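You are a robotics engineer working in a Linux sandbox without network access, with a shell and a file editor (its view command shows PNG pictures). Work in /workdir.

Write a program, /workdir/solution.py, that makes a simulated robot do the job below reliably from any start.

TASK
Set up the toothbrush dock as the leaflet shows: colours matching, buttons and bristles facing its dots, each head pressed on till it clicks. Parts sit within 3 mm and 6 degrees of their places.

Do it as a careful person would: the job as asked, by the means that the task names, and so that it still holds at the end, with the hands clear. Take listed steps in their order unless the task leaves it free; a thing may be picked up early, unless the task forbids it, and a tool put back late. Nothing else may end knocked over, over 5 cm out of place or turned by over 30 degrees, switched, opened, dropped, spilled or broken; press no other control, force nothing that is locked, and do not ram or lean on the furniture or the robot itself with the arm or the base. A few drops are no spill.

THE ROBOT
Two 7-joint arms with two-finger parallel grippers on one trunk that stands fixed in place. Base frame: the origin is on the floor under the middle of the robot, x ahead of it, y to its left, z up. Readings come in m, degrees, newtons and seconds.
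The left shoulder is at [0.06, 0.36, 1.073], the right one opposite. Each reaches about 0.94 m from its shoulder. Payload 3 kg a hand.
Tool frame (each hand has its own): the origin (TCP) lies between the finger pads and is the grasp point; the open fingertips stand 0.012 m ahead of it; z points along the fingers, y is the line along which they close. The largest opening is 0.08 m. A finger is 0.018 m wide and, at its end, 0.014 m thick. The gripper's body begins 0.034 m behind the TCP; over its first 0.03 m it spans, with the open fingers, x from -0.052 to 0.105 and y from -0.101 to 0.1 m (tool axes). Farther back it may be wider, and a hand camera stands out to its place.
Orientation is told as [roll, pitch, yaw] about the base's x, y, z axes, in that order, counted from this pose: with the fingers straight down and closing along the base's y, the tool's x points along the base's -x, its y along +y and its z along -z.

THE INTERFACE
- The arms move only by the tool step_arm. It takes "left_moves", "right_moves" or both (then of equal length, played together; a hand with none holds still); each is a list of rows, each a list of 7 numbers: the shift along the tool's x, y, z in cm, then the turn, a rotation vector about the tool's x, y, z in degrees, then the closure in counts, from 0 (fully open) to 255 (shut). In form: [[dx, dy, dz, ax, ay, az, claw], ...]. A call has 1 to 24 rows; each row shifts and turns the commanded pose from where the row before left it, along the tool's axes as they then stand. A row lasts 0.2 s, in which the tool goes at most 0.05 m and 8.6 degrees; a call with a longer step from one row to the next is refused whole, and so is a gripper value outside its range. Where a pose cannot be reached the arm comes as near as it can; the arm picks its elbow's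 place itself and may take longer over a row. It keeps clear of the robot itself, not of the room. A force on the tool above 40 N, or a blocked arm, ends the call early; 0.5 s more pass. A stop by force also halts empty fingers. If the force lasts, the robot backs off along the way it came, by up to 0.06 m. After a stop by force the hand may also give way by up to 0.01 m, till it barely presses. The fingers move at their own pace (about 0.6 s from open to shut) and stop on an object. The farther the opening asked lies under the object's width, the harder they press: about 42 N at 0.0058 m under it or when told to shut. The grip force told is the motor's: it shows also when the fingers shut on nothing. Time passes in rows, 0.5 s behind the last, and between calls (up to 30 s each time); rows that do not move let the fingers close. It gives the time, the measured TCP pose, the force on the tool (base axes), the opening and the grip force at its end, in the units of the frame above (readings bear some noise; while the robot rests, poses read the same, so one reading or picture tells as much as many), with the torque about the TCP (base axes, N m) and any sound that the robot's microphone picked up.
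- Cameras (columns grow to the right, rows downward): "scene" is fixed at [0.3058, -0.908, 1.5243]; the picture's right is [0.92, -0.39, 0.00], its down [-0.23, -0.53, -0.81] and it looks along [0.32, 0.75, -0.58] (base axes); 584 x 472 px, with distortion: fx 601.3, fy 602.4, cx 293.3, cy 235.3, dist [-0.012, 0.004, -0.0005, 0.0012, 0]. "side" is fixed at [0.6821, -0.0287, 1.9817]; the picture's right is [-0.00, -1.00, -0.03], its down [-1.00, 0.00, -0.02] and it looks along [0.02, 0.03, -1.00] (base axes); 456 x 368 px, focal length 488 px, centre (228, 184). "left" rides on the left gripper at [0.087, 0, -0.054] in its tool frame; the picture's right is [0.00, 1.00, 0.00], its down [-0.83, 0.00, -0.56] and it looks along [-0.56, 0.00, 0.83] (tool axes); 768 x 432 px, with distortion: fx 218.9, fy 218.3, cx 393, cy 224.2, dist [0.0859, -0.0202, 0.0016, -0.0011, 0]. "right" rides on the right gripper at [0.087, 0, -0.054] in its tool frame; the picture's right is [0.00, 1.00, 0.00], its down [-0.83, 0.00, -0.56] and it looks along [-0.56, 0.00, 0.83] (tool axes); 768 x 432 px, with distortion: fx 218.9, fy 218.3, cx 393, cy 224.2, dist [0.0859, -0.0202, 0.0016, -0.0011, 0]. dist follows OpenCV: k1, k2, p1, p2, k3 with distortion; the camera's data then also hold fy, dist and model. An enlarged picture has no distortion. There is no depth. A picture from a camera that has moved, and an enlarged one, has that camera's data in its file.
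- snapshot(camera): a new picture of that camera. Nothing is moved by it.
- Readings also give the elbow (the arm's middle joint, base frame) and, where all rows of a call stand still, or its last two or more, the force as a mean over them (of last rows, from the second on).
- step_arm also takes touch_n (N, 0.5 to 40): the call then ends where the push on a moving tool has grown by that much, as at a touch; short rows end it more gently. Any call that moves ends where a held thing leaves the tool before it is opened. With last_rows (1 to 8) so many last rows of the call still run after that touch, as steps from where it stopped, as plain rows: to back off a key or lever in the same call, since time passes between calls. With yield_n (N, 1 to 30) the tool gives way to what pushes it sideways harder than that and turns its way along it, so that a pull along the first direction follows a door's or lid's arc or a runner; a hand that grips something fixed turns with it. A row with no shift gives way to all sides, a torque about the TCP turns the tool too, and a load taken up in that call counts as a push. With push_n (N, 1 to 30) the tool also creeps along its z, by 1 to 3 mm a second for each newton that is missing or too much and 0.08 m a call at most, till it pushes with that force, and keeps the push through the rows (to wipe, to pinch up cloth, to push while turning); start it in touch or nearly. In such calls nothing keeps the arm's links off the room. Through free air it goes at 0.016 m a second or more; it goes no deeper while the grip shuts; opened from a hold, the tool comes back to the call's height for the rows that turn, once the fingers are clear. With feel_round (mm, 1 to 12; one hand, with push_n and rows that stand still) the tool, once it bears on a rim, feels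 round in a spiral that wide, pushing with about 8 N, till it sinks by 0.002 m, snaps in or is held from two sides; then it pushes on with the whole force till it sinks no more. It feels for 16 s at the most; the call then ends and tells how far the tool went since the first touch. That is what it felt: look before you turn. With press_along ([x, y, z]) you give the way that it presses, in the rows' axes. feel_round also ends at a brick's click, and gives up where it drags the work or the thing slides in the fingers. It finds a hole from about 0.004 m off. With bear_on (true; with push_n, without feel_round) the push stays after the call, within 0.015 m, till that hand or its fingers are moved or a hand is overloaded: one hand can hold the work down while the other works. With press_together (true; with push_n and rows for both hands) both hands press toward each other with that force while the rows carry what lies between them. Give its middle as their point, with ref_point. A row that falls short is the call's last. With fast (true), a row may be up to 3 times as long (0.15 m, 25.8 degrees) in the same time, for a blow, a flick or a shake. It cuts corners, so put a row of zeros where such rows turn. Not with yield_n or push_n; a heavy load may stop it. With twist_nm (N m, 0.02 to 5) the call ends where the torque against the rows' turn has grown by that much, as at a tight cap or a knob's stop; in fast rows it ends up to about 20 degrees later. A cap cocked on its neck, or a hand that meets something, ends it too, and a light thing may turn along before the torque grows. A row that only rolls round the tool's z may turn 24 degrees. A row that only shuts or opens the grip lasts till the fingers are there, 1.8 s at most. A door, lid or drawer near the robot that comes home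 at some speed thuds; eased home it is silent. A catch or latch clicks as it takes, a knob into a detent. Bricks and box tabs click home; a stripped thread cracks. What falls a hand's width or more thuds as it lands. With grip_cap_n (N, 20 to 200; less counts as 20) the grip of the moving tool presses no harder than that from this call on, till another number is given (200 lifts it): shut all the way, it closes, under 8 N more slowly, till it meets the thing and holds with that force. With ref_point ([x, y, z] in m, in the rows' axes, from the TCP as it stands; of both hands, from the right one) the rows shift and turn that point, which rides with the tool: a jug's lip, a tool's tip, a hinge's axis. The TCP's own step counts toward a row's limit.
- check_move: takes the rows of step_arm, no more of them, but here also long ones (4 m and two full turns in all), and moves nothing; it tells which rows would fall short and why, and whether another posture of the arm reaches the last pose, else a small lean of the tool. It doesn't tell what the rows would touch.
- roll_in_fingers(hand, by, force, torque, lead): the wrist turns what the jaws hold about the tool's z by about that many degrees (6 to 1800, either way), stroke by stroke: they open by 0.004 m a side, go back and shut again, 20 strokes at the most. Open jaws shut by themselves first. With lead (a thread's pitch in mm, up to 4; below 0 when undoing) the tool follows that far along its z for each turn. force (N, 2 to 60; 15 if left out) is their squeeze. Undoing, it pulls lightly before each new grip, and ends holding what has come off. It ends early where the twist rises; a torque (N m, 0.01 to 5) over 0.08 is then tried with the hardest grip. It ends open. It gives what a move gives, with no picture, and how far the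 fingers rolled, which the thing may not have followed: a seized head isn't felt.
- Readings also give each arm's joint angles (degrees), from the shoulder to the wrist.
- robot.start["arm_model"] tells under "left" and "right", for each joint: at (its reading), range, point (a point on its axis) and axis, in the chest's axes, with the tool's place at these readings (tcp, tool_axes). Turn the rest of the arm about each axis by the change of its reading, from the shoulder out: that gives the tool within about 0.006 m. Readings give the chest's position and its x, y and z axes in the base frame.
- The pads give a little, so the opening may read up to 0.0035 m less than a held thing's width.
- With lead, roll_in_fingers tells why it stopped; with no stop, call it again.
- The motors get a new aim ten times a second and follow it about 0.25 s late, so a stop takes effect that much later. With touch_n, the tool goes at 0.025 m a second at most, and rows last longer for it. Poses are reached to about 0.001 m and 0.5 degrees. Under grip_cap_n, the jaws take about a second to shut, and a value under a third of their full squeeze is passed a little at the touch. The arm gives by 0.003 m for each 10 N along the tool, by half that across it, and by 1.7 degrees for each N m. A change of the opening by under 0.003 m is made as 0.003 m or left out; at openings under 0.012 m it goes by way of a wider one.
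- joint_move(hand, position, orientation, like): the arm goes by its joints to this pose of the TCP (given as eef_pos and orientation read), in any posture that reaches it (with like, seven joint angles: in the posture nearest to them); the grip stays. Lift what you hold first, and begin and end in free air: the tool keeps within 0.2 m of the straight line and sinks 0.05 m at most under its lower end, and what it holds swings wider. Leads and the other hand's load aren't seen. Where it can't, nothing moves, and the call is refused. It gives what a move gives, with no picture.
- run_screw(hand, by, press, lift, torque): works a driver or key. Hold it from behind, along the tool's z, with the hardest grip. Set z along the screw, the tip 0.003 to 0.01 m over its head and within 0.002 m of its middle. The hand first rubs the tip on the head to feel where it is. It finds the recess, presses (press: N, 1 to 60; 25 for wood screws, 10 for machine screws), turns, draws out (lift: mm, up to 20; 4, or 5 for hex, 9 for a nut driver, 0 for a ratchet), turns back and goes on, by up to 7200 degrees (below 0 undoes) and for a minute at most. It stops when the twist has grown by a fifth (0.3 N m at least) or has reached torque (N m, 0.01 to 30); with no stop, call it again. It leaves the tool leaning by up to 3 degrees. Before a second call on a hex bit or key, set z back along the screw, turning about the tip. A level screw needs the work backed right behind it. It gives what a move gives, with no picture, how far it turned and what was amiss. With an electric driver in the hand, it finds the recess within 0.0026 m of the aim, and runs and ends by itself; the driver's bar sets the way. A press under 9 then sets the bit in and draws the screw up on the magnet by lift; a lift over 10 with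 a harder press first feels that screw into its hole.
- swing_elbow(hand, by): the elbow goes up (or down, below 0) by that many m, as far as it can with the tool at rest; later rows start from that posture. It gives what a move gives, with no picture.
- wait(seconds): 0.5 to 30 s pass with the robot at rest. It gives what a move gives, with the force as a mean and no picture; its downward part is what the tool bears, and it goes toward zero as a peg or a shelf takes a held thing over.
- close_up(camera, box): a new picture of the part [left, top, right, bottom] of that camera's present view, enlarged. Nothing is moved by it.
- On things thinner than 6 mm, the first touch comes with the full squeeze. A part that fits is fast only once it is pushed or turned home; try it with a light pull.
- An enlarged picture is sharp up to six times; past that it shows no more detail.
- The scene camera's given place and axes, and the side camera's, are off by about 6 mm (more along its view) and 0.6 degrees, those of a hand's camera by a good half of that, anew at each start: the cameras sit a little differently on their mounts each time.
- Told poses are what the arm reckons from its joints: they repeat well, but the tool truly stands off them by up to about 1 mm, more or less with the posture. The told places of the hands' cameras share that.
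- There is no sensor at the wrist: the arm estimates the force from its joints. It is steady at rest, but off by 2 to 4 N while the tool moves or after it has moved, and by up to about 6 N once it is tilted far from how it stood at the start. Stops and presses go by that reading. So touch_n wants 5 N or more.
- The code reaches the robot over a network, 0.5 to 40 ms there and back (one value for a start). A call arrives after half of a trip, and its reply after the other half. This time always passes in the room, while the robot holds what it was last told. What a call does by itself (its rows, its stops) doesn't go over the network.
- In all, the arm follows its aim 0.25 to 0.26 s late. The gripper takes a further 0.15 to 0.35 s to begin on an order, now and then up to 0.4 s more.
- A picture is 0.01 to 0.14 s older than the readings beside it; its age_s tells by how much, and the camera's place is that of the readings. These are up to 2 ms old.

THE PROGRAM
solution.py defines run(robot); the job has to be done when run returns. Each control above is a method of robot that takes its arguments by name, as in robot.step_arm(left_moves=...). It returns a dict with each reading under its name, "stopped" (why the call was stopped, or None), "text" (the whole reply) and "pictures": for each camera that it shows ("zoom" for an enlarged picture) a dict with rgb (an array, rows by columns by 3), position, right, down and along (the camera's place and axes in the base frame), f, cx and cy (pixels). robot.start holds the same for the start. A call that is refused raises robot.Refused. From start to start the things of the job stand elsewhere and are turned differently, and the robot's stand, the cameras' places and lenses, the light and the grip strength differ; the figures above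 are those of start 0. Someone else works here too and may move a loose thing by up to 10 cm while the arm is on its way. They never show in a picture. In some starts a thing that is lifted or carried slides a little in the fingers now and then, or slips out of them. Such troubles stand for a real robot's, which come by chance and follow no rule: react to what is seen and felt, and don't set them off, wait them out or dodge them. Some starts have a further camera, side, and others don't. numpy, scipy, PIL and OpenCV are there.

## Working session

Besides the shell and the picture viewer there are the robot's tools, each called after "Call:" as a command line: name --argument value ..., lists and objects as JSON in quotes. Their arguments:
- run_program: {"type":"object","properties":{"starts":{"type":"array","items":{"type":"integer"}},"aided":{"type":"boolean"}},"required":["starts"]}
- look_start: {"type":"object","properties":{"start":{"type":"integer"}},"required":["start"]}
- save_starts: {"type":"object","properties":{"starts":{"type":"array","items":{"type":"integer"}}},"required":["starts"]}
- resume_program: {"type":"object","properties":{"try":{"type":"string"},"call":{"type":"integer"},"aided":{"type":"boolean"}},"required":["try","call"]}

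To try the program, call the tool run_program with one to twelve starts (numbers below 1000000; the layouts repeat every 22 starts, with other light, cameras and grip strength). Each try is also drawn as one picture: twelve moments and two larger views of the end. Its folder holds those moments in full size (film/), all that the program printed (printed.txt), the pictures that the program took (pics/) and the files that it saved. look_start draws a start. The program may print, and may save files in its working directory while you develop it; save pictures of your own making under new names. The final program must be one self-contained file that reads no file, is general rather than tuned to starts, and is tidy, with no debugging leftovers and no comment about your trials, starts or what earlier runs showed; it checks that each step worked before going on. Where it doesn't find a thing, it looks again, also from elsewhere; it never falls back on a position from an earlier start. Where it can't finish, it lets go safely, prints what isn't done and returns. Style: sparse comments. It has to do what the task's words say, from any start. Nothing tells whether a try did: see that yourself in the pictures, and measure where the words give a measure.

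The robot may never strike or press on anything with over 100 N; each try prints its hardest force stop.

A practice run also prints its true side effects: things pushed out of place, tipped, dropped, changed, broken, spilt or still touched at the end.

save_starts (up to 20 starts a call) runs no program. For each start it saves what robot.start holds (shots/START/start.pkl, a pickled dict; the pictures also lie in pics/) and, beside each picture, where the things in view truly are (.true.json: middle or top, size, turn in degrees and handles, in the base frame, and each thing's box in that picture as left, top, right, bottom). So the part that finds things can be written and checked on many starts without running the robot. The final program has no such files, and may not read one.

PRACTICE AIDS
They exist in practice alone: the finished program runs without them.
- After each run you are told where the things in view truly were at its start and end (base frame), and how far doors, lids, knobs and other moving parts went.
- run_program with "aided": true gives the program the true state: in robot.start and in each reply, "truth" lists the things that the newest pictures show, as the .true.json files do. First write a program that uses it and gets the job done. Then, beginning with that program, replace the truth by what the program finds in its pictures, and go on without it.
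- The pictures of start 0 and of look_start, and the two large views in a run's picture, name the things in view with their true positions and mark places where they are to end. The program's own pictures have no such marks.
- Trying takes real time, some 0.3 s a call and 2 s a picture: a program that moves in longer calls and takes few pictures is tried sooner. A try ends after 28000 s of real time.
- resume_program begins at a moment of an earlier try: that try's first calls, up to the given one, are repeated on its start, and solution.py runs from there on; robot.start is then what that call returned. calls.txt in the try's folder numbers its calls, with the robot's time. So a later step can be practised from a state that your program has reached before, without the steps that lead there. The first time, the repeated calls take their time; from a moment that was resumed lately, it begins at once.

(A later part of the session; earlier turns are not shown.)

```bash
cd /workdir && cat src/f_job.py
```

```text
STEPS = ([("handle", hole) for hole in range(4)] + [(kind, hole) for kind in ("ring", "head") for hole in (3, 2, 1, 0)]
         + [("timer", 4)])
# Heights over the seat in millimetres: of the rim, of a free way in, and below which the part counts as in.
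ENTRIES = {"handle": (22, 0, 9), "timer": (22, 0, 9), "ring": (8, 0, 2.5), "head": (21, 12, 18)}
IN_HAND = {"handle": (1, 0.4, 0.6, 0.5, 1, 0.3), "timer": (1, 0.4, 0.6, 0.5, 1, 0.3),
           "ring": (1, 0.4, 0.1, 0.2, 0.2, 0.2), "head": (1, 0.4, 0.6, 0.7, 1.5, 1)}
# How much better a part has to fit elsewhere in the fingers to count as having slid.
SLIDE_MARGINS = {"handle": 0.02, "timer": 0.05, "ring": 0.16, "head": 0.14}
# The hands' x, y, heading and tilt for each round of looking over the table.
SURVEYS = [[(0.66, 0.36, 0, -15), (0.66, 0.2, 0, -15), (0.62, 0, 0, -15),
            (0.62, -0.05, 0, -15), (0.66, -0.3, 0, -15), (0.66, -0.56, 0, -15)],
           [(0.7, 0.3, 0, -30), (0.68, 0.08, -100, -20), (0.68, -0.12, 100, -20), (0.7, -0.42, 0, -30)],
           [(0.56, 0.3, 0, 0), (0.66, 0.1, -160, -10), (0.66, -0.2, 160, -10), (0.56, -0.42, 0, 0)]]


class Job:
    def __init__(self, robot):
        self.arms = [Arm(robot, "left"), Arm(robot, "right")]
        self.scene = Scene()

    @property
    def holder(self):
        return next((arm for arm in self.arms if arm.load), None)

    def follow(self, arm, goal):
        route = Space(self.scene, [arm.load]).route(arm, goal)
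        # A steep hand draws the elbow sideways fast, so it goes in short legs.
        leg = 5 if max(angle(T[:3, 2], -Z) for T in route) > 30 else len(route)
        for i in range(0, len(route), leg):
            arrived = arm.move(*route[i:i + leg])
            arm.raise_elbow()
            if not arrived:
                raise Trouble(f"the {arm.name} hand was stopped on its way")
        if not near(arm.pose, goal, 0.004, 1.5):
            arm.aim = arm.pose
            arm.move(goal)
        if not near(arm.pose, goal, 0.015, 5):
            arm.aim = arm.pose
            raise Trouble(f"the {arm.name} hand does not get there")

    def park(self, arm):
        if gap(arm.aim, arm.rest)[0] > 0.01:
            self.follow(arm, arm.rest)

    def come_in(self, arm):
        """Feels the way up and inwards for a hand that stands out at the side, among unknown things."""
        for x, z in ((0.54, 1.15), (0.6, 1.2), (0.48, 1.25), (0.54, 1.3)):
            if abs(arm.aim[1, 3]) < 0.46:
                return
            way = [pose((x, y, z), arm.aim[:3, :3]) for y in (arm.aim[1, 3], 0.45 * arm.side)]
            if not arm.move(*way, touch_n=10):
                arm.move(pose(0.015 * arm.side * Y) @ arm.aim)

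    def travel(self, arm, goal):
        for other in self.arms:
            if other is not arm:
                self.park(other)
        self.follow(arm, goal)

    def hover(self, arm, T):
        self.travel(arm, Space(self.scene, [arm.load]).above(T, arm.body))

    def view_from(self, arm, T, points=None):
        self.hover(arm, arm.eased(T))
        return arm.look(points)

    def look_round(self, places):
        views = []
        for x, y, heading, tilt in places:
            arm = self.arms[int(y < 0)]
            if arm.load is None and arm.opening < 0.08:
                self.hover(arm, arm.eased(raised(arm.aim, max(1.0 - arm.aim[2, 3], 0))))
                arm.grip(0.08)
            views.append(self.view_from(arm, pose((x, y, 1.07), hand_axes(heading, tilt))))
        return views

    def calibrate(self, arm):
        dock, views = self.scene.dock.pose, []
        place = (min(dock[0, 3] - 0.07, 0.66), dock[1, 3] + 0.04 * arm.side, dock[2, 3] + 0.18)
        for heading, tilt in ((0, -20), (0, 25), (-120 * arm.side, 0), (45 * arm.side, 0)):
            views.append(self.view_from(arm, pose(place, hand_axes(heading, tilt)), self.scene.dock.points))
        for spread in ((5, 5, 4, 0.5, 0.5, 1.5), (1, 1, 1, 0.3, 0.3, 0.5)):
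            fits = [Fit(DOCK_FACE, dock, [view], spread) for view in views]
            dock, misfit = calibrate(arm, fits, dock)
        if misfit > 0.8 or min(fit.support for fit in fits) < 0.45:
            arm.mount = np.zeros(6)
            raise Trouble("the views of the dock do not agree")
        self.scene.dock.pose, arm.table = dock, dock[2, 3] - DOCK_HEIGHT

    def survey(self):
        """Finds all things anew, from further places as long as some are missing."""
        scene, views = self.scene, []
        carried = [arm.load for arm in self.arms]
        for places, least in zip(SURVEYS, (0.52, 0.48, 0.4)):
            views += self.look_round(places)
            for arm in self.arms:
                scene.balance(arm, views)
            try:
                scene.read_dock(views)
                for arm in self.arms[::-1]:
                    if arm.table is None:
                        self.calibrate(arm)
                scene.table = np.mean([arm.table for arm in self.arms])
                for arm in self.arms:
                    arm.mount[:3] += (arm.table - scene.table) * arm.camera[2, :3]
                    arm.table = scene.table
                scene.dock.pose[2, 3] = scene.table + DOCK_HEIGHT
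                scene.read_table(views)
            except Trouble:
                if places is SURVEYS[-1]:
                    raise
                continue
            scene.read_parts(views, least, carried)
            if all(part.pose is not None for part in scene.parts):
                return

    def locate(self, arm, part):
        """Takes a close look at a part that should lie below the hand."""
        view = arm.look(part.points)
        if part.kind == "dock":
            fit = self.scene.fit_dock(part.pose, [view], 3)
        else:
            fit = self.scene.fit(part, part.pose, [view], 2.5, 0.7)
            if fit.quality < 0.7:
                askew = self.scene.fit(part, part.pose, [view], 4, 3, 7)
                fit = askew if askew.quality > fit.quality + 0.12 else fit
        if fit.quality < 0.45:
            part.not_at.append(part.middle)
            raise Trouble(f"the {part} is not where it was")
        part.adopt(fit)

    def pick(self, part, goals, lift=0.024):
        """Takes the part in a way that suits one of the goals and gives that choice, or None if there is no way."""
        for looks in range(6):
            choice = choose(self.scene, self.arms, part, goals)
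            if choice is None:
                return None
            arm, take = choice.arm, choice.start @ choice.grasp.hand
            known = looks and (part.front_known or not part.upright)
            if known and near(level_with(take, arm.aim), arm.aim, 0.012, 25):
                break
            self.hover(arm, take)
            if known and looks > 2:
                break
            arm.grip(choice.grasp.opening)
            self.locate(arm, part)
            if not part.front_known and part.upright:
                part.pose = part.pose @ pose(axes=turn(Z, 110))
        else:
            raise Trouble(f"no clear view of the {part}")
        part.pose = choice.start
        if arm.opening != choice.grasp.opening:
            arm.grip(choice.grasp.opening)
        arm.reach(level_with(take, arm.pose))
        arm.lower(raised(take, 0.012))
        if arm.lower(take) < 2.5 * MM:
            arm.grip(0)
            if -4.5 * MM < arm.width - choice.grasp.width < 3 * MM:
                arm.load, arm.held, part.hole = part, inverse(arm.pose) @ part.pose, None
                arm.held[1, 3] -= apply(arm.held, choice.grasp.hand[:3, 3])[1]
                if part.kind == "dock":
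                    # The walls of its holes set the dock square to the fingers.
                    arm.held = pose(axes=turn(swing(arm.held[:3, 2], -Z), 1)) @ arm.held
                arm.gripped = arm.held
                arm.move(raised(arm.aim, lift), step=0.008)
                return choice
            if arm.width < 0.7 * choice.grasp.width:
                part.not_at.append(part.middle)
            arm.grip(choice.grasp.opening)
        part.failed_grasps.append(take)
        raise Trouble(f"the {part} was not gripped")

    def fit_load(self, arm, view):
        """Finds how the part sits in the fingers, also after it has slid."""
        part, T = arm.load, view.hand @ arm.gripped
        screens, spread = self.scene.screens(part, T), IN_HAND[part.kind]
        best = unmoved = Fit(part.shape, T, [view], spread, part.hue, view.hand, screens)
        for pivots in ((0,), (9, -9)):
            for slide, pivot in itertools.product((0, 4, 9, 15, 23, -5), pivots):
                guess = raised(view.hand @ pose(axes=turn(Y, pivot)) @ arm.gripped, -slide * MM)
                fit = Fit(part.shape, guess, [view], (1.2, 0.6, 2.2, 1, 3.5, spread[5]), part.hue, view.hand, screens)
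                if fit.quality > max(best.quality, unmoved.quality + SLIDE_MARGINS[part.kind]):
                    best = fit
            if best.quality > 0.7:
                break
        if best.quality < 0.35:
            raise Trouble(f"the {part} cannot be made out in the fingers")
        part.pose = (with_front(part, best) if part.kind != "timer" and part.front_known else best).pose
        arm.held = inverse(view.hand) @ part.pose
        if best is not unmoved or part.kind == "handle":
            arm.gripped = arm.held

    def fit_seat(self, kind, hole, view):
        scene = self.scene
        if kind in SEAT_HEIGHTS:
            handle = scene.occupant("handle", hole)
            screens = scene.screens(handle, handle.pose)
            fit = Fit(handle.shape, handle.pose, [view], (1.5, 1.5, 0.01, 0.01, 0.01, 0.01), handle.hue, None, screens)
            if fit.support < 0.45:
                raise Trouble(f"the {handle} is not where it was")
            handle.pose = fit.pose
        else:
            fit = scene.fit_dock(scene.dock.pose, [view], 1.5)
            if fit.support < 0.45:
                raise Trouble("the dock is not where it was")
            scene.move_dock(fit.pose)

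    def look_at_seat(self, arm, part, hole):
        wide, deep = (0.012, 0.025) if part.kind in SEAT_HEIGHTS else (0.04, 0)
        around = apply(self.scene.seat(part.kind, hole), box((-wide, wide), (-wide, wide), (-deep, 0.025)))
        return arm.look(np.vstack([part.points, around]))

    def press(self, arm):
        """Pushes the held head down in small steps until it clicks."""
        unloaded, start = arm.force[2], arm.pose[2, 3]
        while not arm.clicked and arm.force[2] - unloaded < 32 and start - arm.aim[2, 3] < 0.055:
            if not arm.move(raised(arm.aim, -2.5 * MM)):
                break
        arm.move(level_with(arm.aim, arm.pose))
        return arm.clicked

    def press_again(self, part, hole):
        """A head stays on its shaft once it is there, since a pull would lift the handle with it."""
        choice = self.pick(part, [self.scene.seat("head", hole)], lift=0)
        if choice is None:
            raise Trouble("there is no way to press the head on")
        arm = choice.arm
        arm.reach(level_with(choice.goal @ inverse(arm.held), arm.pose))
        arm.clicked = False
        self.press(arm)
        self.release(arm, choice.grasp.opening)
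        self.verify(arm, part, hole)

    def release(self, arm, opening):
        arm.load = None
        arm.grip(opening)
        self.hover(arm, arm.aim)

    def insert(self, arm, hole, choice):
        scene, part = self.scene, arm.load
        rim, free, inside = np.array(ENTRIES[part.kind]) * MM
        spin = pose(axes=scene.seat(part.kind, hole)[:3, :3].T @ choice.goal[:3, :3])

        def target(height):
            return raised(scene.seat(part.kind, hole) @ spin, height) @ inverse(arm.held)

        def line_up():
            view = self.look_at_seat(arm, part, hole)
            self.fit_load(arm, view)
            self.fit_seat(part.kind, hole, view)
            room = Space(scene, [part, *scene.hosts(part.pose)]).crowding(target(0), arm.width, arm.width + 3 * MM)
            if np.isinf(room + arm.strain(target(0))):
                raise Trouble(f"the {part} sits badly in the fingers")

        def pressed_on():
            if not self.press(arm):
                self.fit_load(arm, self.look_at_seat(arm, part, hole))
            return arm.clicked or arm.pose[2, 3] < target(inside)[2, 3]

        self.hover(arm, target(0))
        line_up()
        arm.reach(level_with(target(0), arm.pose))
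        for shift in ((0, 0), (0, 0), (1, 0), (-1, 0), (0, 1), (0, -1), (2, 0), (-2, 0)):
            if arm.lower(target(rim + 5 * MM)) > 3 * MM:
                raise Trouble(f"the {part} met something on its way down")
            line_up()
            aside = pose(np.r_[1.2 * MM * arm.pose[:2, :2] @ shift, 0])
            arm.reach(aside @ target(rim + 3 * MM))
            arm.clicked = False
            height = free + arm.lower(aside @ target(free), 6)
            if height < inside and (part.kind != "head" or pressed_on()):
                break
            if abs(height - rim) < 4 * MM:
                # A touch on the rim tells the part's true height in the fingers.
                arm.gripped = arm.held = inverse(arm.pose) @ raised(part.pose, rim - height)
            arm.move(raised(arm.aim, max(target(rim + 6 * MM)[2, 3] - arm.pose[2, 3], 0)), step=0.006)
        else:
            raise Trouble(f"the {part} does not go in")
        self.release(arm, choice.grasp.opening)
        if part.kind == "head" and not arm.clicked:
            raise Trouble("the head did not click")
        self.verify(arm, part, hole)

    def verify(self, arm, part, hole):
        """Looks whether a part that was let go sits as it should."""
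        scene = self.scene
        part.pose = scene.seat(part.kind, hole)
        for _ in range(2):
            view = self.look_at_seat(arm, part, hole)
            self.fit_seat(part.kind, hole, view)
            seat = scene.seat(part.kind, hole)
            seated, high = (scene.fit(part, raised(seat, up), [view], 0.7, 0.5) for up in (0, 8 * MM))
            fit = high if high.quality > seated.quality + 0.08 else seated
            if fit.front_known and fit.quality >= 0.35:
                break
            self.hover(arm, seat @ pose(0.15 * Z, hand_axes(180)))
        part.pose, part.front_known = fit.pose, fit.front_known
        facing = fit.front_known and angle(fit.pose[:3, 0], seat[:3, 0]) < (3.5 if part.kind == "handle" else 6)
        if fit.quality < 0.35 or gap(fit.pose, seat)[0] > 2.8 * MM or not facing:
            raise Trouble(f"the {part} does not sit right")
        part.hole, part.pose = hole, pose((*fit.pose[:2, 3], seat[2, 3]), seat[:3, :3])

    def put_down(self, arm, goals):
        """Stands the held part on the best of these poses."""
        part = arm.load
        if not goals:
            raise Trouble(f"there is no room for the {part}")
        space, hand = Space(self.scene, [part]), inverse(arm.held)
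        ways = [Grasp(cost, hand, arm.width, arm.width + more * MM) for cost, more in ((0, 14), (1.5, 6))]
        landings = [raised(T, 2 * MM) for T in goals]
        costs = np.array([way.cost + space.costs([arm], part, landings, way, True)[0] for way in ways])
        i, k = np.unravel_index((costs + np.arange(len(goals)) / 30).argmin(), costs.shape)
        grasp, goal = ways[i], goals[k]
        if np.isinf(costs.min()):
            level = pose(goal[:3, 3], hand_axes(arm.twist(goal)[1])) @ arm.held
            goal = raised(level, goal[2, 3] - apply(level, part.shape.cloud)[:, 2].min())
        self.hover(arm, goal @ grasp.hand)
        if part.kind != "dock":
            with contextlib.suppress(Trouble):
                self.fit_load(arm, arm.look(part.points))
        target = goal @ inverse(arm.held)
        arm.reach(level_with(target, arm.pose))
        if arm.lower(raised(target, -0.001), 15 if part.kind == "dock" else 5) > 0.008:
            raise Trouble(f"something is in the way of the {part}")
        self.release(arm, grasp.opening if part.kind != "dock" else GRIPS["dock"][2] * MM)
        part.pose = goal
        self.locate(arm, part)

    def shift(self, part, goals):
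        """Brings the part to one of the goals, and tells whether there was a way."""
        choice = self.pick(part, goals)
        if choice:
            self.put_down(choice.arm, [choice.goal] + goals)
        return choice is not None

    def set_aside(self, part):
        return self.shift(part, standing_places(self.scene, self.arms, part))

    def make_way(self, part, goals):
        """Stands a lying part up, or else moves the part or a neighbour of it to a better place."""
        scene = self.scene
        if not part.upright:
            goals = standing_places(scene, self.arms, part)
            if self.shift(part, goals):
                return
            goals = handy_places(scene, self.arms, part, goals)
            if self.shift(part, goals):
                return
        apart = {p: np.linalg.norm(p.middle - part.middle) for p in scene.parts
                 if p is not part and p.hole is None and p.pose is not None}
        nearest = sorted(apart, key=apart.get)[:4]
        for group in itertools.chain(*(itertools.combinations(nearest, n) for n in (1, 2))):
            if choose(scene, self.arms, part, goals, group) and self.set_aside(group[0]):
                return
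        if not any(self.set_aside(p) for p in [part] + [p for p in nearest if apart[p] < 0.1]):
            raise Trouble(f"there is no way to take the {part}")

    def place_dock(self):
        scene = self.scene
        goals = dock_places(scene, self.arms)
        if not goals or any(near(scene.dock.pose, T, 0.015, 10) for T in goals[:5]):
            return
        choice = self.pick(scene.dock, goals[:1]) or self.pick(scene.dock, goals)
        if choice:
            self.put_down(choice.arm, [choice.goal])

    def install(self, kind, hole):
        scene = self.scene
        for _ in range(6):
            seat = scene.seat(kind, hole)
            goals = [seat] if kind in ("handle", "head") else spun(seat)
            parts = [p for p in scene.parts if p.kind == kind and p.hole is None and p.pose is not None
                     and (p.colour is None or p.colour == scene.colours[hole])]
            if not parts:
                raise Trouble(f"a {kind} is missing")
            parts.sort(key=lambda p: (not p.upright, np.linalg.norm(p.middle - seat[:3, 3])))
            if kind == "head" and scene.hosts(parts[0].pose):
                return self.press_again(parts[0], hole)
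            for part in parts:
                choice = (part.upright or kind == "timer") and self.pick(part, goals)
                if choice:
                    return self.insert(choice.arm, hole, choice)
            self.make_way(parts[0], goals)
        raise Trouble(f"no {kind} can be brought to its place")

    def empty_hands(self):
        arm = self.holder
        if arm is None:
            return
        arm.grip(0)
        if arm.load.kind == "dock":
            return self.put_down(arm, dock_places(self.scene, self.arms))
        with contextlib.suppress(Trouble):
            self.fit_load(arm, arm.look(arm.load.points))
        self.put_down(arm, standing_places(self.scene, self.arms, arm.load))

    def recover(self):
        """Frees the hands and looks over the table again."""
        with contextlib.suppress(Trouble):
            self.empty_hands()
        if self.holder is None or self.holder.load.kind != "dock":
            self.survey()
        self.empty_hands()

    def persist(self, step, *arguments):
        for attempt in range(7):
            try:
                if attempt:
                    self.recover()
                return step(*arguments)
            except Trouble as trouble:
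                print(f"Trouble: {trouble}.")
        raise Trouble("giving up")

    def undone(self):
        return [(kind, hole) for kind, hole in STEPS if not self.scene.occupant(kind, hole)]

    def work(self):
        for arm in self.arms:
            self.come_in(arm)
        self.persist(self.survey)
        self.persist(self.place_dock)
        for kind, hole in STEPS:
            self.persist(self.install, kind, hole)

    def withdraw(self):
        with contextlib.suppress(Trouble):
            self.empty_hands()
        for arm in self.arms:
            with contextlib.suppress(Trouble):
                if arm.load:
                    arm.lower(raised(arm.pose, self.scene.table - arm.load.points[:, 2].min()), 15)
                    self.release(arm, min(arm.width + 0.012, 0.08))
        for arm in self.arms:
            with contextlib.suppress(Trouble):
                self.park(arm)


def run(robot):
    job = Job(robot)
    try:
        job.work()
    except Exception as error:
        print(f"Stopped: {error}.")
    job.withdraw()
    missing = ", ".join(f"{kind} at hole {hole + 1}" for kind, hole in job.undone())
    print(f"Not done: {missing}." if missing else "The dock is set up.")
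```

```bash
cd /workdir && cat src/b_shapes.py src/e_plan.py
```

```text
class Shape:
    """Convex solids, each given by its corners in millimetres. That share of the tinted ones shows their colour."""

    def __init__(self, spacing, plain=(), tinted=(), share=0.7, edges_within=None):
        self.share, self.planes, lines, skin = share, [], [], []
        chance = np.random.default_rng(0)
        for index, corners in enumerate([*plain, *tinted]):
            hull = ConvexHull(np.asarray(corners, float) * MM)
            self.planes.append(np.unique(hull.equations.round(7), axis=0))
            for face, (triangle, neighbours) in enumerate(zip(hull.points[hull.simplices], hull.neighbors)):
                normal = hull.equations[face, :3]
                for k, other in enumerate(neighbours):
                    a, b, beyond = triangle[k - 1], triangle[k - 2], hull.equations[other, :3]
                    n = int(np.linalg.norm(b - a) / (spacing * MM) + chance.random())
                    if other > face and normal @ beyond < 0.99999:
                        lines += [np.r_[a + (b - a) * (i + 0.5) / n, unit(b - a), normal, beyond] for i in range(n)]
                area = np.linalg.norm(np.cross(triangle[1] - triangle[0], triangle[2] - triangle[0])) / 2
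                n = int(area / (1.5 * spacing * MM) ** 2 + chance.random())
                skin += [np.r_[w @ triangle, normal, index >= len(plain)] for w in chance.dirichlet([1, 1, 1], n)]
        self.lines, self.skin = np.array(lines), np.array(skin)
        self.tint = self.skin[self.skin[:, 6] > 0, :6]
        points = np.vstack([self.lines[:, :3], self.skin[:, :3]])
        self.cloud = points[np.unique(np.round(points / (1.2 * spacing * MM)), axis=0, return_index=True)[1]]
        self.low, self.high = points.min(0), points.max(0)
        self.middle, self.size = (self.low + self.high) / 2, np.linalg.norm(self.high - self.low)
        if edges_within:
            low, high = np.array(edges_within).T * MM
            self.lines = self.lines[((self.lines[:, :3] > low) & (self.lines[:, :3] < high)).all(1)]

    def hides(self, points, eye):
        hidden = np.zeros(len(points), bool)
        for planes in self.planes:
            start = points @ planes[:, :3].T + planes[:, 3] + 0.03 * MM
            slope = (eye - points) @ planes[:, :3].T
            crossing = -start / np.where(np.abs(slope) < 1e-12, 1e-12, slope)
            enters = np.where(slope < 0, crossing, 0).max(1).clip(0)
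            hidden |= enters < np.where(slope >= 0, crossing, 1).min(1)
        return hidden

    def outline(self, eye):
        """Points and directions of the contours and creases that show from the eye."""
        ray = eye - self.lines[:, :3]
        a, b = self.lines[:, 6:9], self.lines[:, 9:]
        front_a, front_b = (ray * a).sum(1) > 0, (ray * b).sum(1) > 0
        lines = self.lines[(front_a != front_b) | (front_a & ((a * b).sum(1) < 0.5))]
        return lines[~self.hides(lines[:, :3], eye), :6]

    def patches(self, eye):
        facing = self.tint[(unit(eye - self.tint[:, :3]) * self.tint[:, 3:]).sum(1) > 0.3, :3]
        return facing[~self.hides(facing, eye)]


def turned(*profile, at=(0, 0), sides=32):
    spokes = np.arange(sides) * 2 * np.pi / sides
    return [(at[0] + r * np.cos(a), at[1] + r * np.sin(a), z) for z, r in profile for a in spokes]


def box(xs, ys, zs):
    return list(itertools.product(xs, ys, zs))


def slab(half_x, half_y, radius, zs):
    return [p for x, y, _ in box((radius - half_x, half_x - radius), (radius - half_y, half_y - radius), (0,))
            for p in turned((zs[0], radius), (zs[1], radius), at=(x, y), sides=16)]


def plate(xs, *half_outline):
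    return [(x, side * y, z) for x in xs for side in (1, -1) for y, z in half_outline]


HOLE_PITCH, HOLE_DEPTH, DOCK_HEIGHT, DOT_AHEAD = 48 * MM, 22 * MM, 30 * MM, 31 * MM
TRAY_FLOOR, TRAY_HALF = 6 * MM, np.array([135, 115]) * MM

DOCK_MARKS = ([turned((-1, 13.55), (0.05, 13.55), at=(0, 48 * k)) for k in range(-2, 3)]
              + [turned((-1, 7.25), (0.05, 7.25), at=(31, 48 * k)) for k in range(-2, 2)])
DOCK = Shape(4, [[(x + 6, y, z) for x, y, z in slab(42, 125, 16, (-30, 0))], *DOCK_MARKS])
DOCK_FACE = Shape(3, [slab(60, 140, 5, (-2, 0)), *DOCK_MARKS], edges_within=[(-50, 50), (-120, 120), (-1, 1)])
TRAY_RIM = Shape(4, [slab(135, 115, 12, (14, 16))])
TRAY_WALLS = Shape(3, [box((-130, 130), (y - 2, y + 2), (0, 18)) for y in (-113, 113)]
                   + [box((x - 2, x + 2), (-110, 110), (0, 18)) for x in (-133, 133)])
TUB = Shape(6, [slab(150, 94, 20, (0, 90))], edges_within=[(-160, -80), (-100, 100), (-1, 100)])
LEAFLET = Shape(12, [[(x + 0.45 * z, y, z) for x, y, z in box((0, 3), (-300, 300), (0, 290))]])
CUP = Shape(4, [turned((0, 17.5), (20, 17.5), sides=16)])
STAND = Shape(3, [turned((0, 9), (3, 9), (20, 2), sides=8)])
PEG = Shape(3, [turned((0, 5.5), (7, 5.5), sides=8)])

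HANDLE_BODY = turned((0, 11.8), (1.5, 13), (74, 13), (100, 12), (118, 10.6))
BODY = Shape(6, [HANDLE_BODY])
BUTTON = Shape(0.6, [[(x, y, 79.6 + z) for y, z, _ in turned((0, 5.05), sides=24)
                      for x in (13.25 - 0.06 * z, np.sqrt((13.2 - z / 26) ** 2 - y * y))]])
TUFT_ENDS = [[(x, y, z) for y, z, x in turned((11.28, 1.4), (11.3, 1.4), at=(across, 66.75 + 3 * row), sides=12)]
             for row in (0, 1, 5, 2, 3, 4) for across in (-3.1, 0, 3.1)]
TUFTS = Shape(0.6, TUFT_ENDS[:9], TUFT_ENDS[9:])
SHAPES = {
    "dock": DOCK,
    "handle": Shape(2, [turned((117, 6), (126, 6)), turned((125, 2), (146, 2), (147, 1.4), sides=16),
                        turned((28.9, 13.1), (30.1, 13.1))], [HANDLE_BODY]),
    "ring": Shape(0.8, [turned((-0.05, 7.25), (8.1, 7.25)), turned((0, 9.9), (8, 9.9))],
                  [turned((0, 9.9), (0.6, 10.5), (7.4, 10.5), (8, 9.9))]),
    "head": Shape(1.2, [turned((0, 7.9), (13.6, 7.7), (46, 3.2)), turned((38, 4.25), (63, 3.05)),
                        plate((-2.2, 2), (2, 60.1), (5.7, 66), (5.7, 80.9), (2.8, 85.5)),
                        plate((1, 11.2), (3.2, 65.4), (4.5, 66.7), (4.5, 81.5), (3.2, 82.8))],
                  [plate((1, 11.25), (4.55, 71.3), (4.55, 80.2))], 0.4),
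    "timer": Shape(2, [turned((11, 12.5), (79, 12.5))],
                   [turned((0, 11.5), (1.5, 13), (12, 13)), turned((78, 13), (88.5, 13), (90, 11.5))], 0.4),
}
FINGER = np.array([[(-9, 9), (0, 14), (-7.5, 12)], [(-10, 10), (0, 20), (-20, -7.5)], [(-11, 11), (0, 26), (-34, -20)]])
PALM = np.array([[(-21, 21), (-103, 103), (-60, -34)], [(-25, 25), (-103, 103), (-114, -60)],
                 [(-56, -21), (-17, 17), (-84, -46)], [(76, 113), (-13, 13), (-85, -51)],
                 [(21, 85), (-13, 13), (-100, -74)], [(-45, 45), (-45, 95), (-260, -114)]])


def hand_boxes(opening):
    """Boxes as (box, axis, low or high) in the tool's frame; the six finger boxes come first."""
    finger = FINGER * MM + np.array([0, opening / 2, 0])[:, None]
    other = finger.copy()
    other[:, 1] = -finger[:, 1, ::-1]
    return np.concatenate([finger, other, PALM * MM])


HAND = Shape(5, [box(*sides / MM) for sides in hand_boxes(0.038)])


# Height of the grip on the part's axis, width there, and opening for the approach, in millimetres.
GRIPS = {"dock": (-1, 27, 34), "handle": (116, 22, 34), "ring": (4, 20, 31),
         "head": (71, 11.5, 25), "timer": (80, 25.5, 38)}
LYING_GRIPS = {"handle": [(98, 24, 38), (108, 23, 37), (70, 26, 40), (35, 26, 40)], "ring": [(4, 20, 31)],
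               "head": [(72, 12.5, 30), (48, 7, 24), (8, 15.5, 29)],
               "timer": [(60, 25, 38), (83, 25.5, 38), (35, 25, 38)]}
TILTS = {"dock": (12,), "handle": (12, 25), "ring": (12, 24), "head": (12, 25), "timer": (15, 28, 40)}
Grasp = collections.namedtuple("Grasp", "cost hand width opening")
Choice = collections.namedtuple("Choice", "cost arm start grasp goal")


def box_gaps(boxes, points):
    """The distance from each box to the nearest of the points."""
    beyond = (np.maximum(np.maximum(low - points, points - high), 0) for low, high in boxes.transpose(0, 2, 1))
    return np.sqrt([np.einsum("ni,ni->n", b, b).min(initial=1) for b in beyond])


def spun(T, by=10):
    return [T @ pose(axes=turn(Z, spin)) for spin in range(0, 360, by)]


class Space:
    """The room that the known things leave free."""
    CELL, MARGIN = 4 * MM, 28 * MM

    def __init__(self, scene, without=()):
        self.scene = scene
        self.points = np.vstack([np.empty((0, 3))] + [apply(T, shape.cloud) for shape, T in scene.things(without)])
        self.tree = cKDTree(self.points)
        heights = np.full((250, 500), scene.table + TRAY_FLOOR)
        np.maximum.at(heights, self.cells(self.points), self.points[:, 2])
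        self.heights = cv2.dilate(heights, cv2.getStructuringElement(cv2.MORPH_ELLIPSE, (9, 9)))

    def cells(self, points):
        return tuple(np.clip((points[:, :2] - (0.3, -1)) / self.CELL, 0, (249, 499)).astype(int).T)

    def safe_height(self, T, body):
        """The least height of a hand so placed at which the body's points clear all things."""
        points = apply(T, body)
        return T[2, 3] + (self.heights[self.cells(points)] - points[:, 2]).max() + self.MARGIN

    def above(self, T, body):
        return raised(T, max(self.safe_height(T, body) - T[2, 3], 0))

    def route(self, arm, goal):
        """Hand poses that rise, cross and sink, no higher than the things on the way ask for."""
        line, body = [arm.aim] + arm.between(arm.aim, goal, 0.025, 7), arm.body
        needed = maximum_filter1d([self.safe_height(T, body) for T in line], 3)
        needed = np.maximum(needed, [T[2, 3] for T in line])
        if arm.load is None and np.linalg.norm(goal[:2, 3] - arm.aim[:2, 3]) > 0.04:
            needed = np.maximum(needed, self.scene.table + 0.19)
        heights = np.minimum(np.maximum.accumulate(needed), np.maximum.accumulate(needed[::-1])[::-1])
        crossing = [raised(T, z - T[2, 3]) for T, z in zip(line, heights)]
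        return crossing[:1] + crossing + crossing[-1:] + [goal]

    def crowding(self, T, width, opening):
        """A cost for how near the hand comes to things while it opens or shuts here."""
        boxes = hand_boxes(opening)
        lowest = T[2, 3] + (boxes * T[2, :3, None]).min(2).sum(1) - self.scene.floor(T[:3, 3])
        if lowest[:6].min() < 0.3 * MM or lowest[6:].min() < 8 * MM:
            return np.inf
        boxes[:3, 1, 0], boxes[3:6, 1, 1] = width / 2, -width / 2
        gaps = box_gaps(boxes, apply(inverse(T), self.points[self.tree.query_ball_point(apply(T, -0.1 * Z), 0.2)]))
        least = min(gaps[:6].min(), gaps[6:].min() - 3 * MM)
        return shortfall(least, 10 * MM, 5 * MM) if least > MM else np.inf

    def blocks_view(self, T, place):
        eye = apply(T, CAMERA_PLACE)
        ray = place + np.outer(np.arange(0.012, np.linalg.norm(eye - place), 0.003), unit(eye - place))
        return self.tree.query(ray, distance_upper_bound=0.004)[0].min(initial=1) < 0.004

    def costs(self, arms, part, poses, grasp, loaded):
        """For each arm and each pose of the part, the cost of holding it there with this grasp."""
        hands = np.array(poses) @ grasp.hand
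        found = np.array([arm.strain(hands) for arm in arms])
        body = np.vstack([HAND.cloud, apply(inverse(grasp.hand), part.shape.cloud)])
        for i in np.flatnonzero(np.isfinite(found).any(0)):
            found[:, i] += self.crowding(hands[i], grasp.width, grasp.opening)
            if np.isfinite(found[:, i]).any():
                over = self.above(hands[i], body)
                eye = hands[i] if loaded else raised(hands[i], 0.05)
                found[:, i] += 1.5 * self.blocks_view(eye, apply(poses[i], part.shape.middle * [1, 1, not loaded]))
                for k, arm in enumerate(arms):
                    room = self.tree.query(arm.forearm(hands[i]), distance_upper_bound=0.1)[0].min()
                    found[k, i] += arm.strain(over) + (shortfall(room, 0.09, 0.02) if room > 0.068 else np.inf)
        return found


def upright_ways(part):
    """Cost, pose in the part's frame, width and opening of each grasp on a standing part."""
    height, width, opening = np.array(GRIPS[part.kind]) * MM
    places = [(0, side * HOLE_PITCH / 2, height) for side in (1, -1)] if part.kind == "dock" else [height * Z]
    headings = {"handle": range(0, 360, 10), "head": (0, 180), "dock": (0, 180)}.get(part.kind, [180])
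    tilts = [0] + [sign * tilt for tilt in TILTS[part.kind] for sign in (1, -1)]
    asides = (0, 4, -4) if part.kind == "ring" else [0]
    for place, heading, tilt, aside in itertools.product(places, headings, tilts, asides):
        cost = 0.15 * abs(aside) + (tilt / (13 if part.kind in ("ring", "dock") else 22)) ** 2
        if part.kind in ("handle", "head"):
            # The camera should see the button or the bristles.
            cost += min(excess(abs(heading - 180), 35, 22), 2.5)
        yield cost, pose(place, hand_axes(heading, tilt)) @ pose(aside * MM * X), width, opening


def lying_ways(part):
    down, cloud = bearing(-part.pose[2, :3]), part.shape.cloud
    for rank, (height, width, opening) in enumerate(np.array(LYING_GRIPS[part.kind]) * MM):
        depths = cloud[np.abs(cloud[:, 2] - height) < 3 * MM, 0]
        for (flip, sign), tilt in itertools.product(((0, 1), (180, -1)), (45, 52, 60, 75, 90, 105, 120)):
            hand = pose(((depths.min() + depths.max()) / 2, 0, height), hand_axes(down + flip, sign * tilt))
            if box_gaps(PALM * MM, apply(inverse(hand), cloud)).min() > 3 * MM:
                yield 0.4 * rank, hand, width, opening


def grasps(part, floor):
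    """The ways to hold the part with the fingertips clear of what it rests on, cheapest first."""
    bottom, found = max(part.points[:, 2].min(), floor), []
    for cost, hand, width, opening in upright_ways(part) if part.upright else lying_ways(part):
        hand = part.pose @ hand
        lift = max(bottom + 1.5 * MM - apply(hand, np.array([(9, 0, 12), (-9, 0, 12)]) * MM)[:, 2].min(), 0)
        found.append(Grasp(cost + 100 * lift, inverse(part.pose) @ raised(hand, lift), width, opening))
    if part.kind != "dock":
        found += [grasp._replace(cost=grasp.cost + 1.5, opening=grasp.width + 5.5 * MM) for grasp in found]
    return sorted(found, key=lambda grasp: grasp.cost)


def choose(scene, arms, part, goals, without=()):
    """The best arm, grasp and goal for taking the part to one of the goals, or None."""
    if not goals:
        return None
    starts = spun(part.pose) if part.kind in ("ring", "timer") and part.upright else [part.pose]
    here, there = (Space(scene, [part, *without, *scene.hosts(T)]) for T in (part.pose, goals[0]))
    best = Choice(np.inf, None, None, None, None)
    for grasp in grasps(part, scene.floor(part.middle)):
        if grasp.cost >= best.cost:
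            break
        taking = here.costs(arms, part, starts, grasp, False)
        if taking.min() + grasp.cost >= best.cost:
            continue
        putting = there.costs(arms, part, goals, grasp, True)
        takes, puts = np.array(starts) @ grasp.hand, np.array(goals) @ grasp.hand
        taking += [3 * sum(near(T, bad, 0.008, 25) for bad in part.failed_grasps) for T in takes]
        for arm, take, put in zip(arms, taking, putting):
            twists = arm.twist(takes)[0]
            detour = np.abs(twists - arm.twist(arm.aim)[0]) / 300 + np.linalg.norm(part.middle - arm.aim[:3, 3])
            total = grasp.cost + (take + detour)[:, None] + put + np.abs(twists[:, None] - arm.twist(puts)[0]) / 500
            i, k = np.unravel_index(total.argmin(), total.shape)
            if total[i, k] < best.cost:
                best = Choice(total[i, k], arm, starts[i], grasp, goals[k])
    return best if best.arm else None


def free_spots(scene, arms, part):
    """Roomy spots of the table or the trays, best first."""
    right, left = (T[1, 3] for T in scene.trays)
    xs, ys = np.arange(scene.front + 0.05, 0.82, 0.015), np.arange(right - 0.12, left + 0.12, 0.015)
    spots = np.array(box(xs, ys, [scene.table + 0.1]))
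    others = np.vstack([p.points for p in [scene.dock, *scene.parts] if p.pose is not None and p is not part])
    room = cKDTree(Space(scene, [part]).points[:, :2]).query(spots[:, :2])[0]
    cost = np.where(room > 0.022, shortfall(room, 0.04, 0.012), np.inf)
    cost += shortfall(cKDTree(others[:, :2]).query(spots[:, :2])[0], 0.12, 0.035)
    cost += shortfall(spots[:, 0], scene.front + 0.09, 0.03) + 3 * np.linalg.norm(spots - part.middle, axis=1)
    for arm in arms:
        strain = arm.strain(np.array([pose(spot, hand_axes(-45 * arm.side)) for spot in spots]))
        cost += strain if arm.load else np.minimum(strain, 2)
    while np.isfinite(cost.min()):
        spot = spots[cost.argmin()]
        yield np.array([*spot[:2], scene.floor(spot)])
        cost[np.linalg.norm(spots - spot, axis=1) < 0.06] = np.inf


def standing_places(scene, arms, part):
    return [T for spot in itertools.islice(free_spots(scene, arms, part), 6) for T in spun(pose(spot), 20)]


def lying_places(scene, arms, part, axes):
    """Poses in which the part would lie free, turned about the vertical from these axes."""
    around = cKDTree(Space(scene, [part]).points[:, :2])
    for spot, heading in itertools.product(itertools.islice(free_spots(scene, arms, part), 16), range(0, 360, 30)):
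        T = pose(spot, turn(Z, heading) @ axes) @ pose(-part.shape.middle)
        points = apply(T, part.shape.cloud)
        if around.query(points[:, :2])[0].min() > 0.01 and points[:, 0].min() > scene.front + 0.03:
            yield raised(T, spot[2] + 1.5 * MM - points[:, 2].min())


def handy_places(scene, arms, part, goals):
    """Places to lay a lying part from which it could be taken to one of the goals."""
    def handy(T):
        laid = Part(part.kind, part.colour)
        laid.pose = T
        return choose(scene, arms, laid, goals, [part])

    axis = part.pose[:3, 2]
    level = turn(swing(axis, axis * (1, 1, 0)), 1) @ part.pose[:3, :3]
    return list(itertools.islice(filter(handy, lying_places(scene, arms, part, level)), 12))


def dock_places(scene, arms):
    """Poses, best first, in which the dock stands free with its holes in easy reach of both arms."""
    z, reach = scene.table + DOCK_HEIGHT, pose((0, 0, 0.19), hand_axes(180))
    poses = np.array([pose((x, y, z), turn(Z, heading)) for x in np.arange(scene.front + 0.06, 0.76, 0.01)
                      for y in np.arange(-0.2, 0.2, 0.01) for heading in range(-45, 46, 15)])
    cost = sum(np.minimum(arm.strain(poses @ pose((0, y * HOLE_PITCH, 0)) @ reach), 6) for arm in arms for y in (-2, 1))
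    outline = np.array(slab(42, 125, 16, (0, 0)))[::4] * MM + 6 * MM * X
    outline = np.vstack([outline, np.array(box((-36, 48), range(-100, 101, 20), [0])) * MM])
    points = (outline @ poses[:, :3, :3].transpose(0, 2, 1) + poses[:, None, :3, 3])[..., :2]
    room = cKDTree(Space(scene, [scene.dock]).points[:, :2]).query(points, distance_upper_bound=0.06)[0].min(1)
    inside = points[..., 0].min(1) - scene.front
    cost += shortfall(room, 0.04, 0.02) + shortfall(inside, 0.07, 0.035) + np.abs(poses[:, 1, 0]) / 2
    usable = (room > 0.011) & (inside > 0.015)
    return [poses[i] for i in np.argsort(cost) if usable[i] and scene.tray_at(poses[i, :3, 3]) is None][:20]
```

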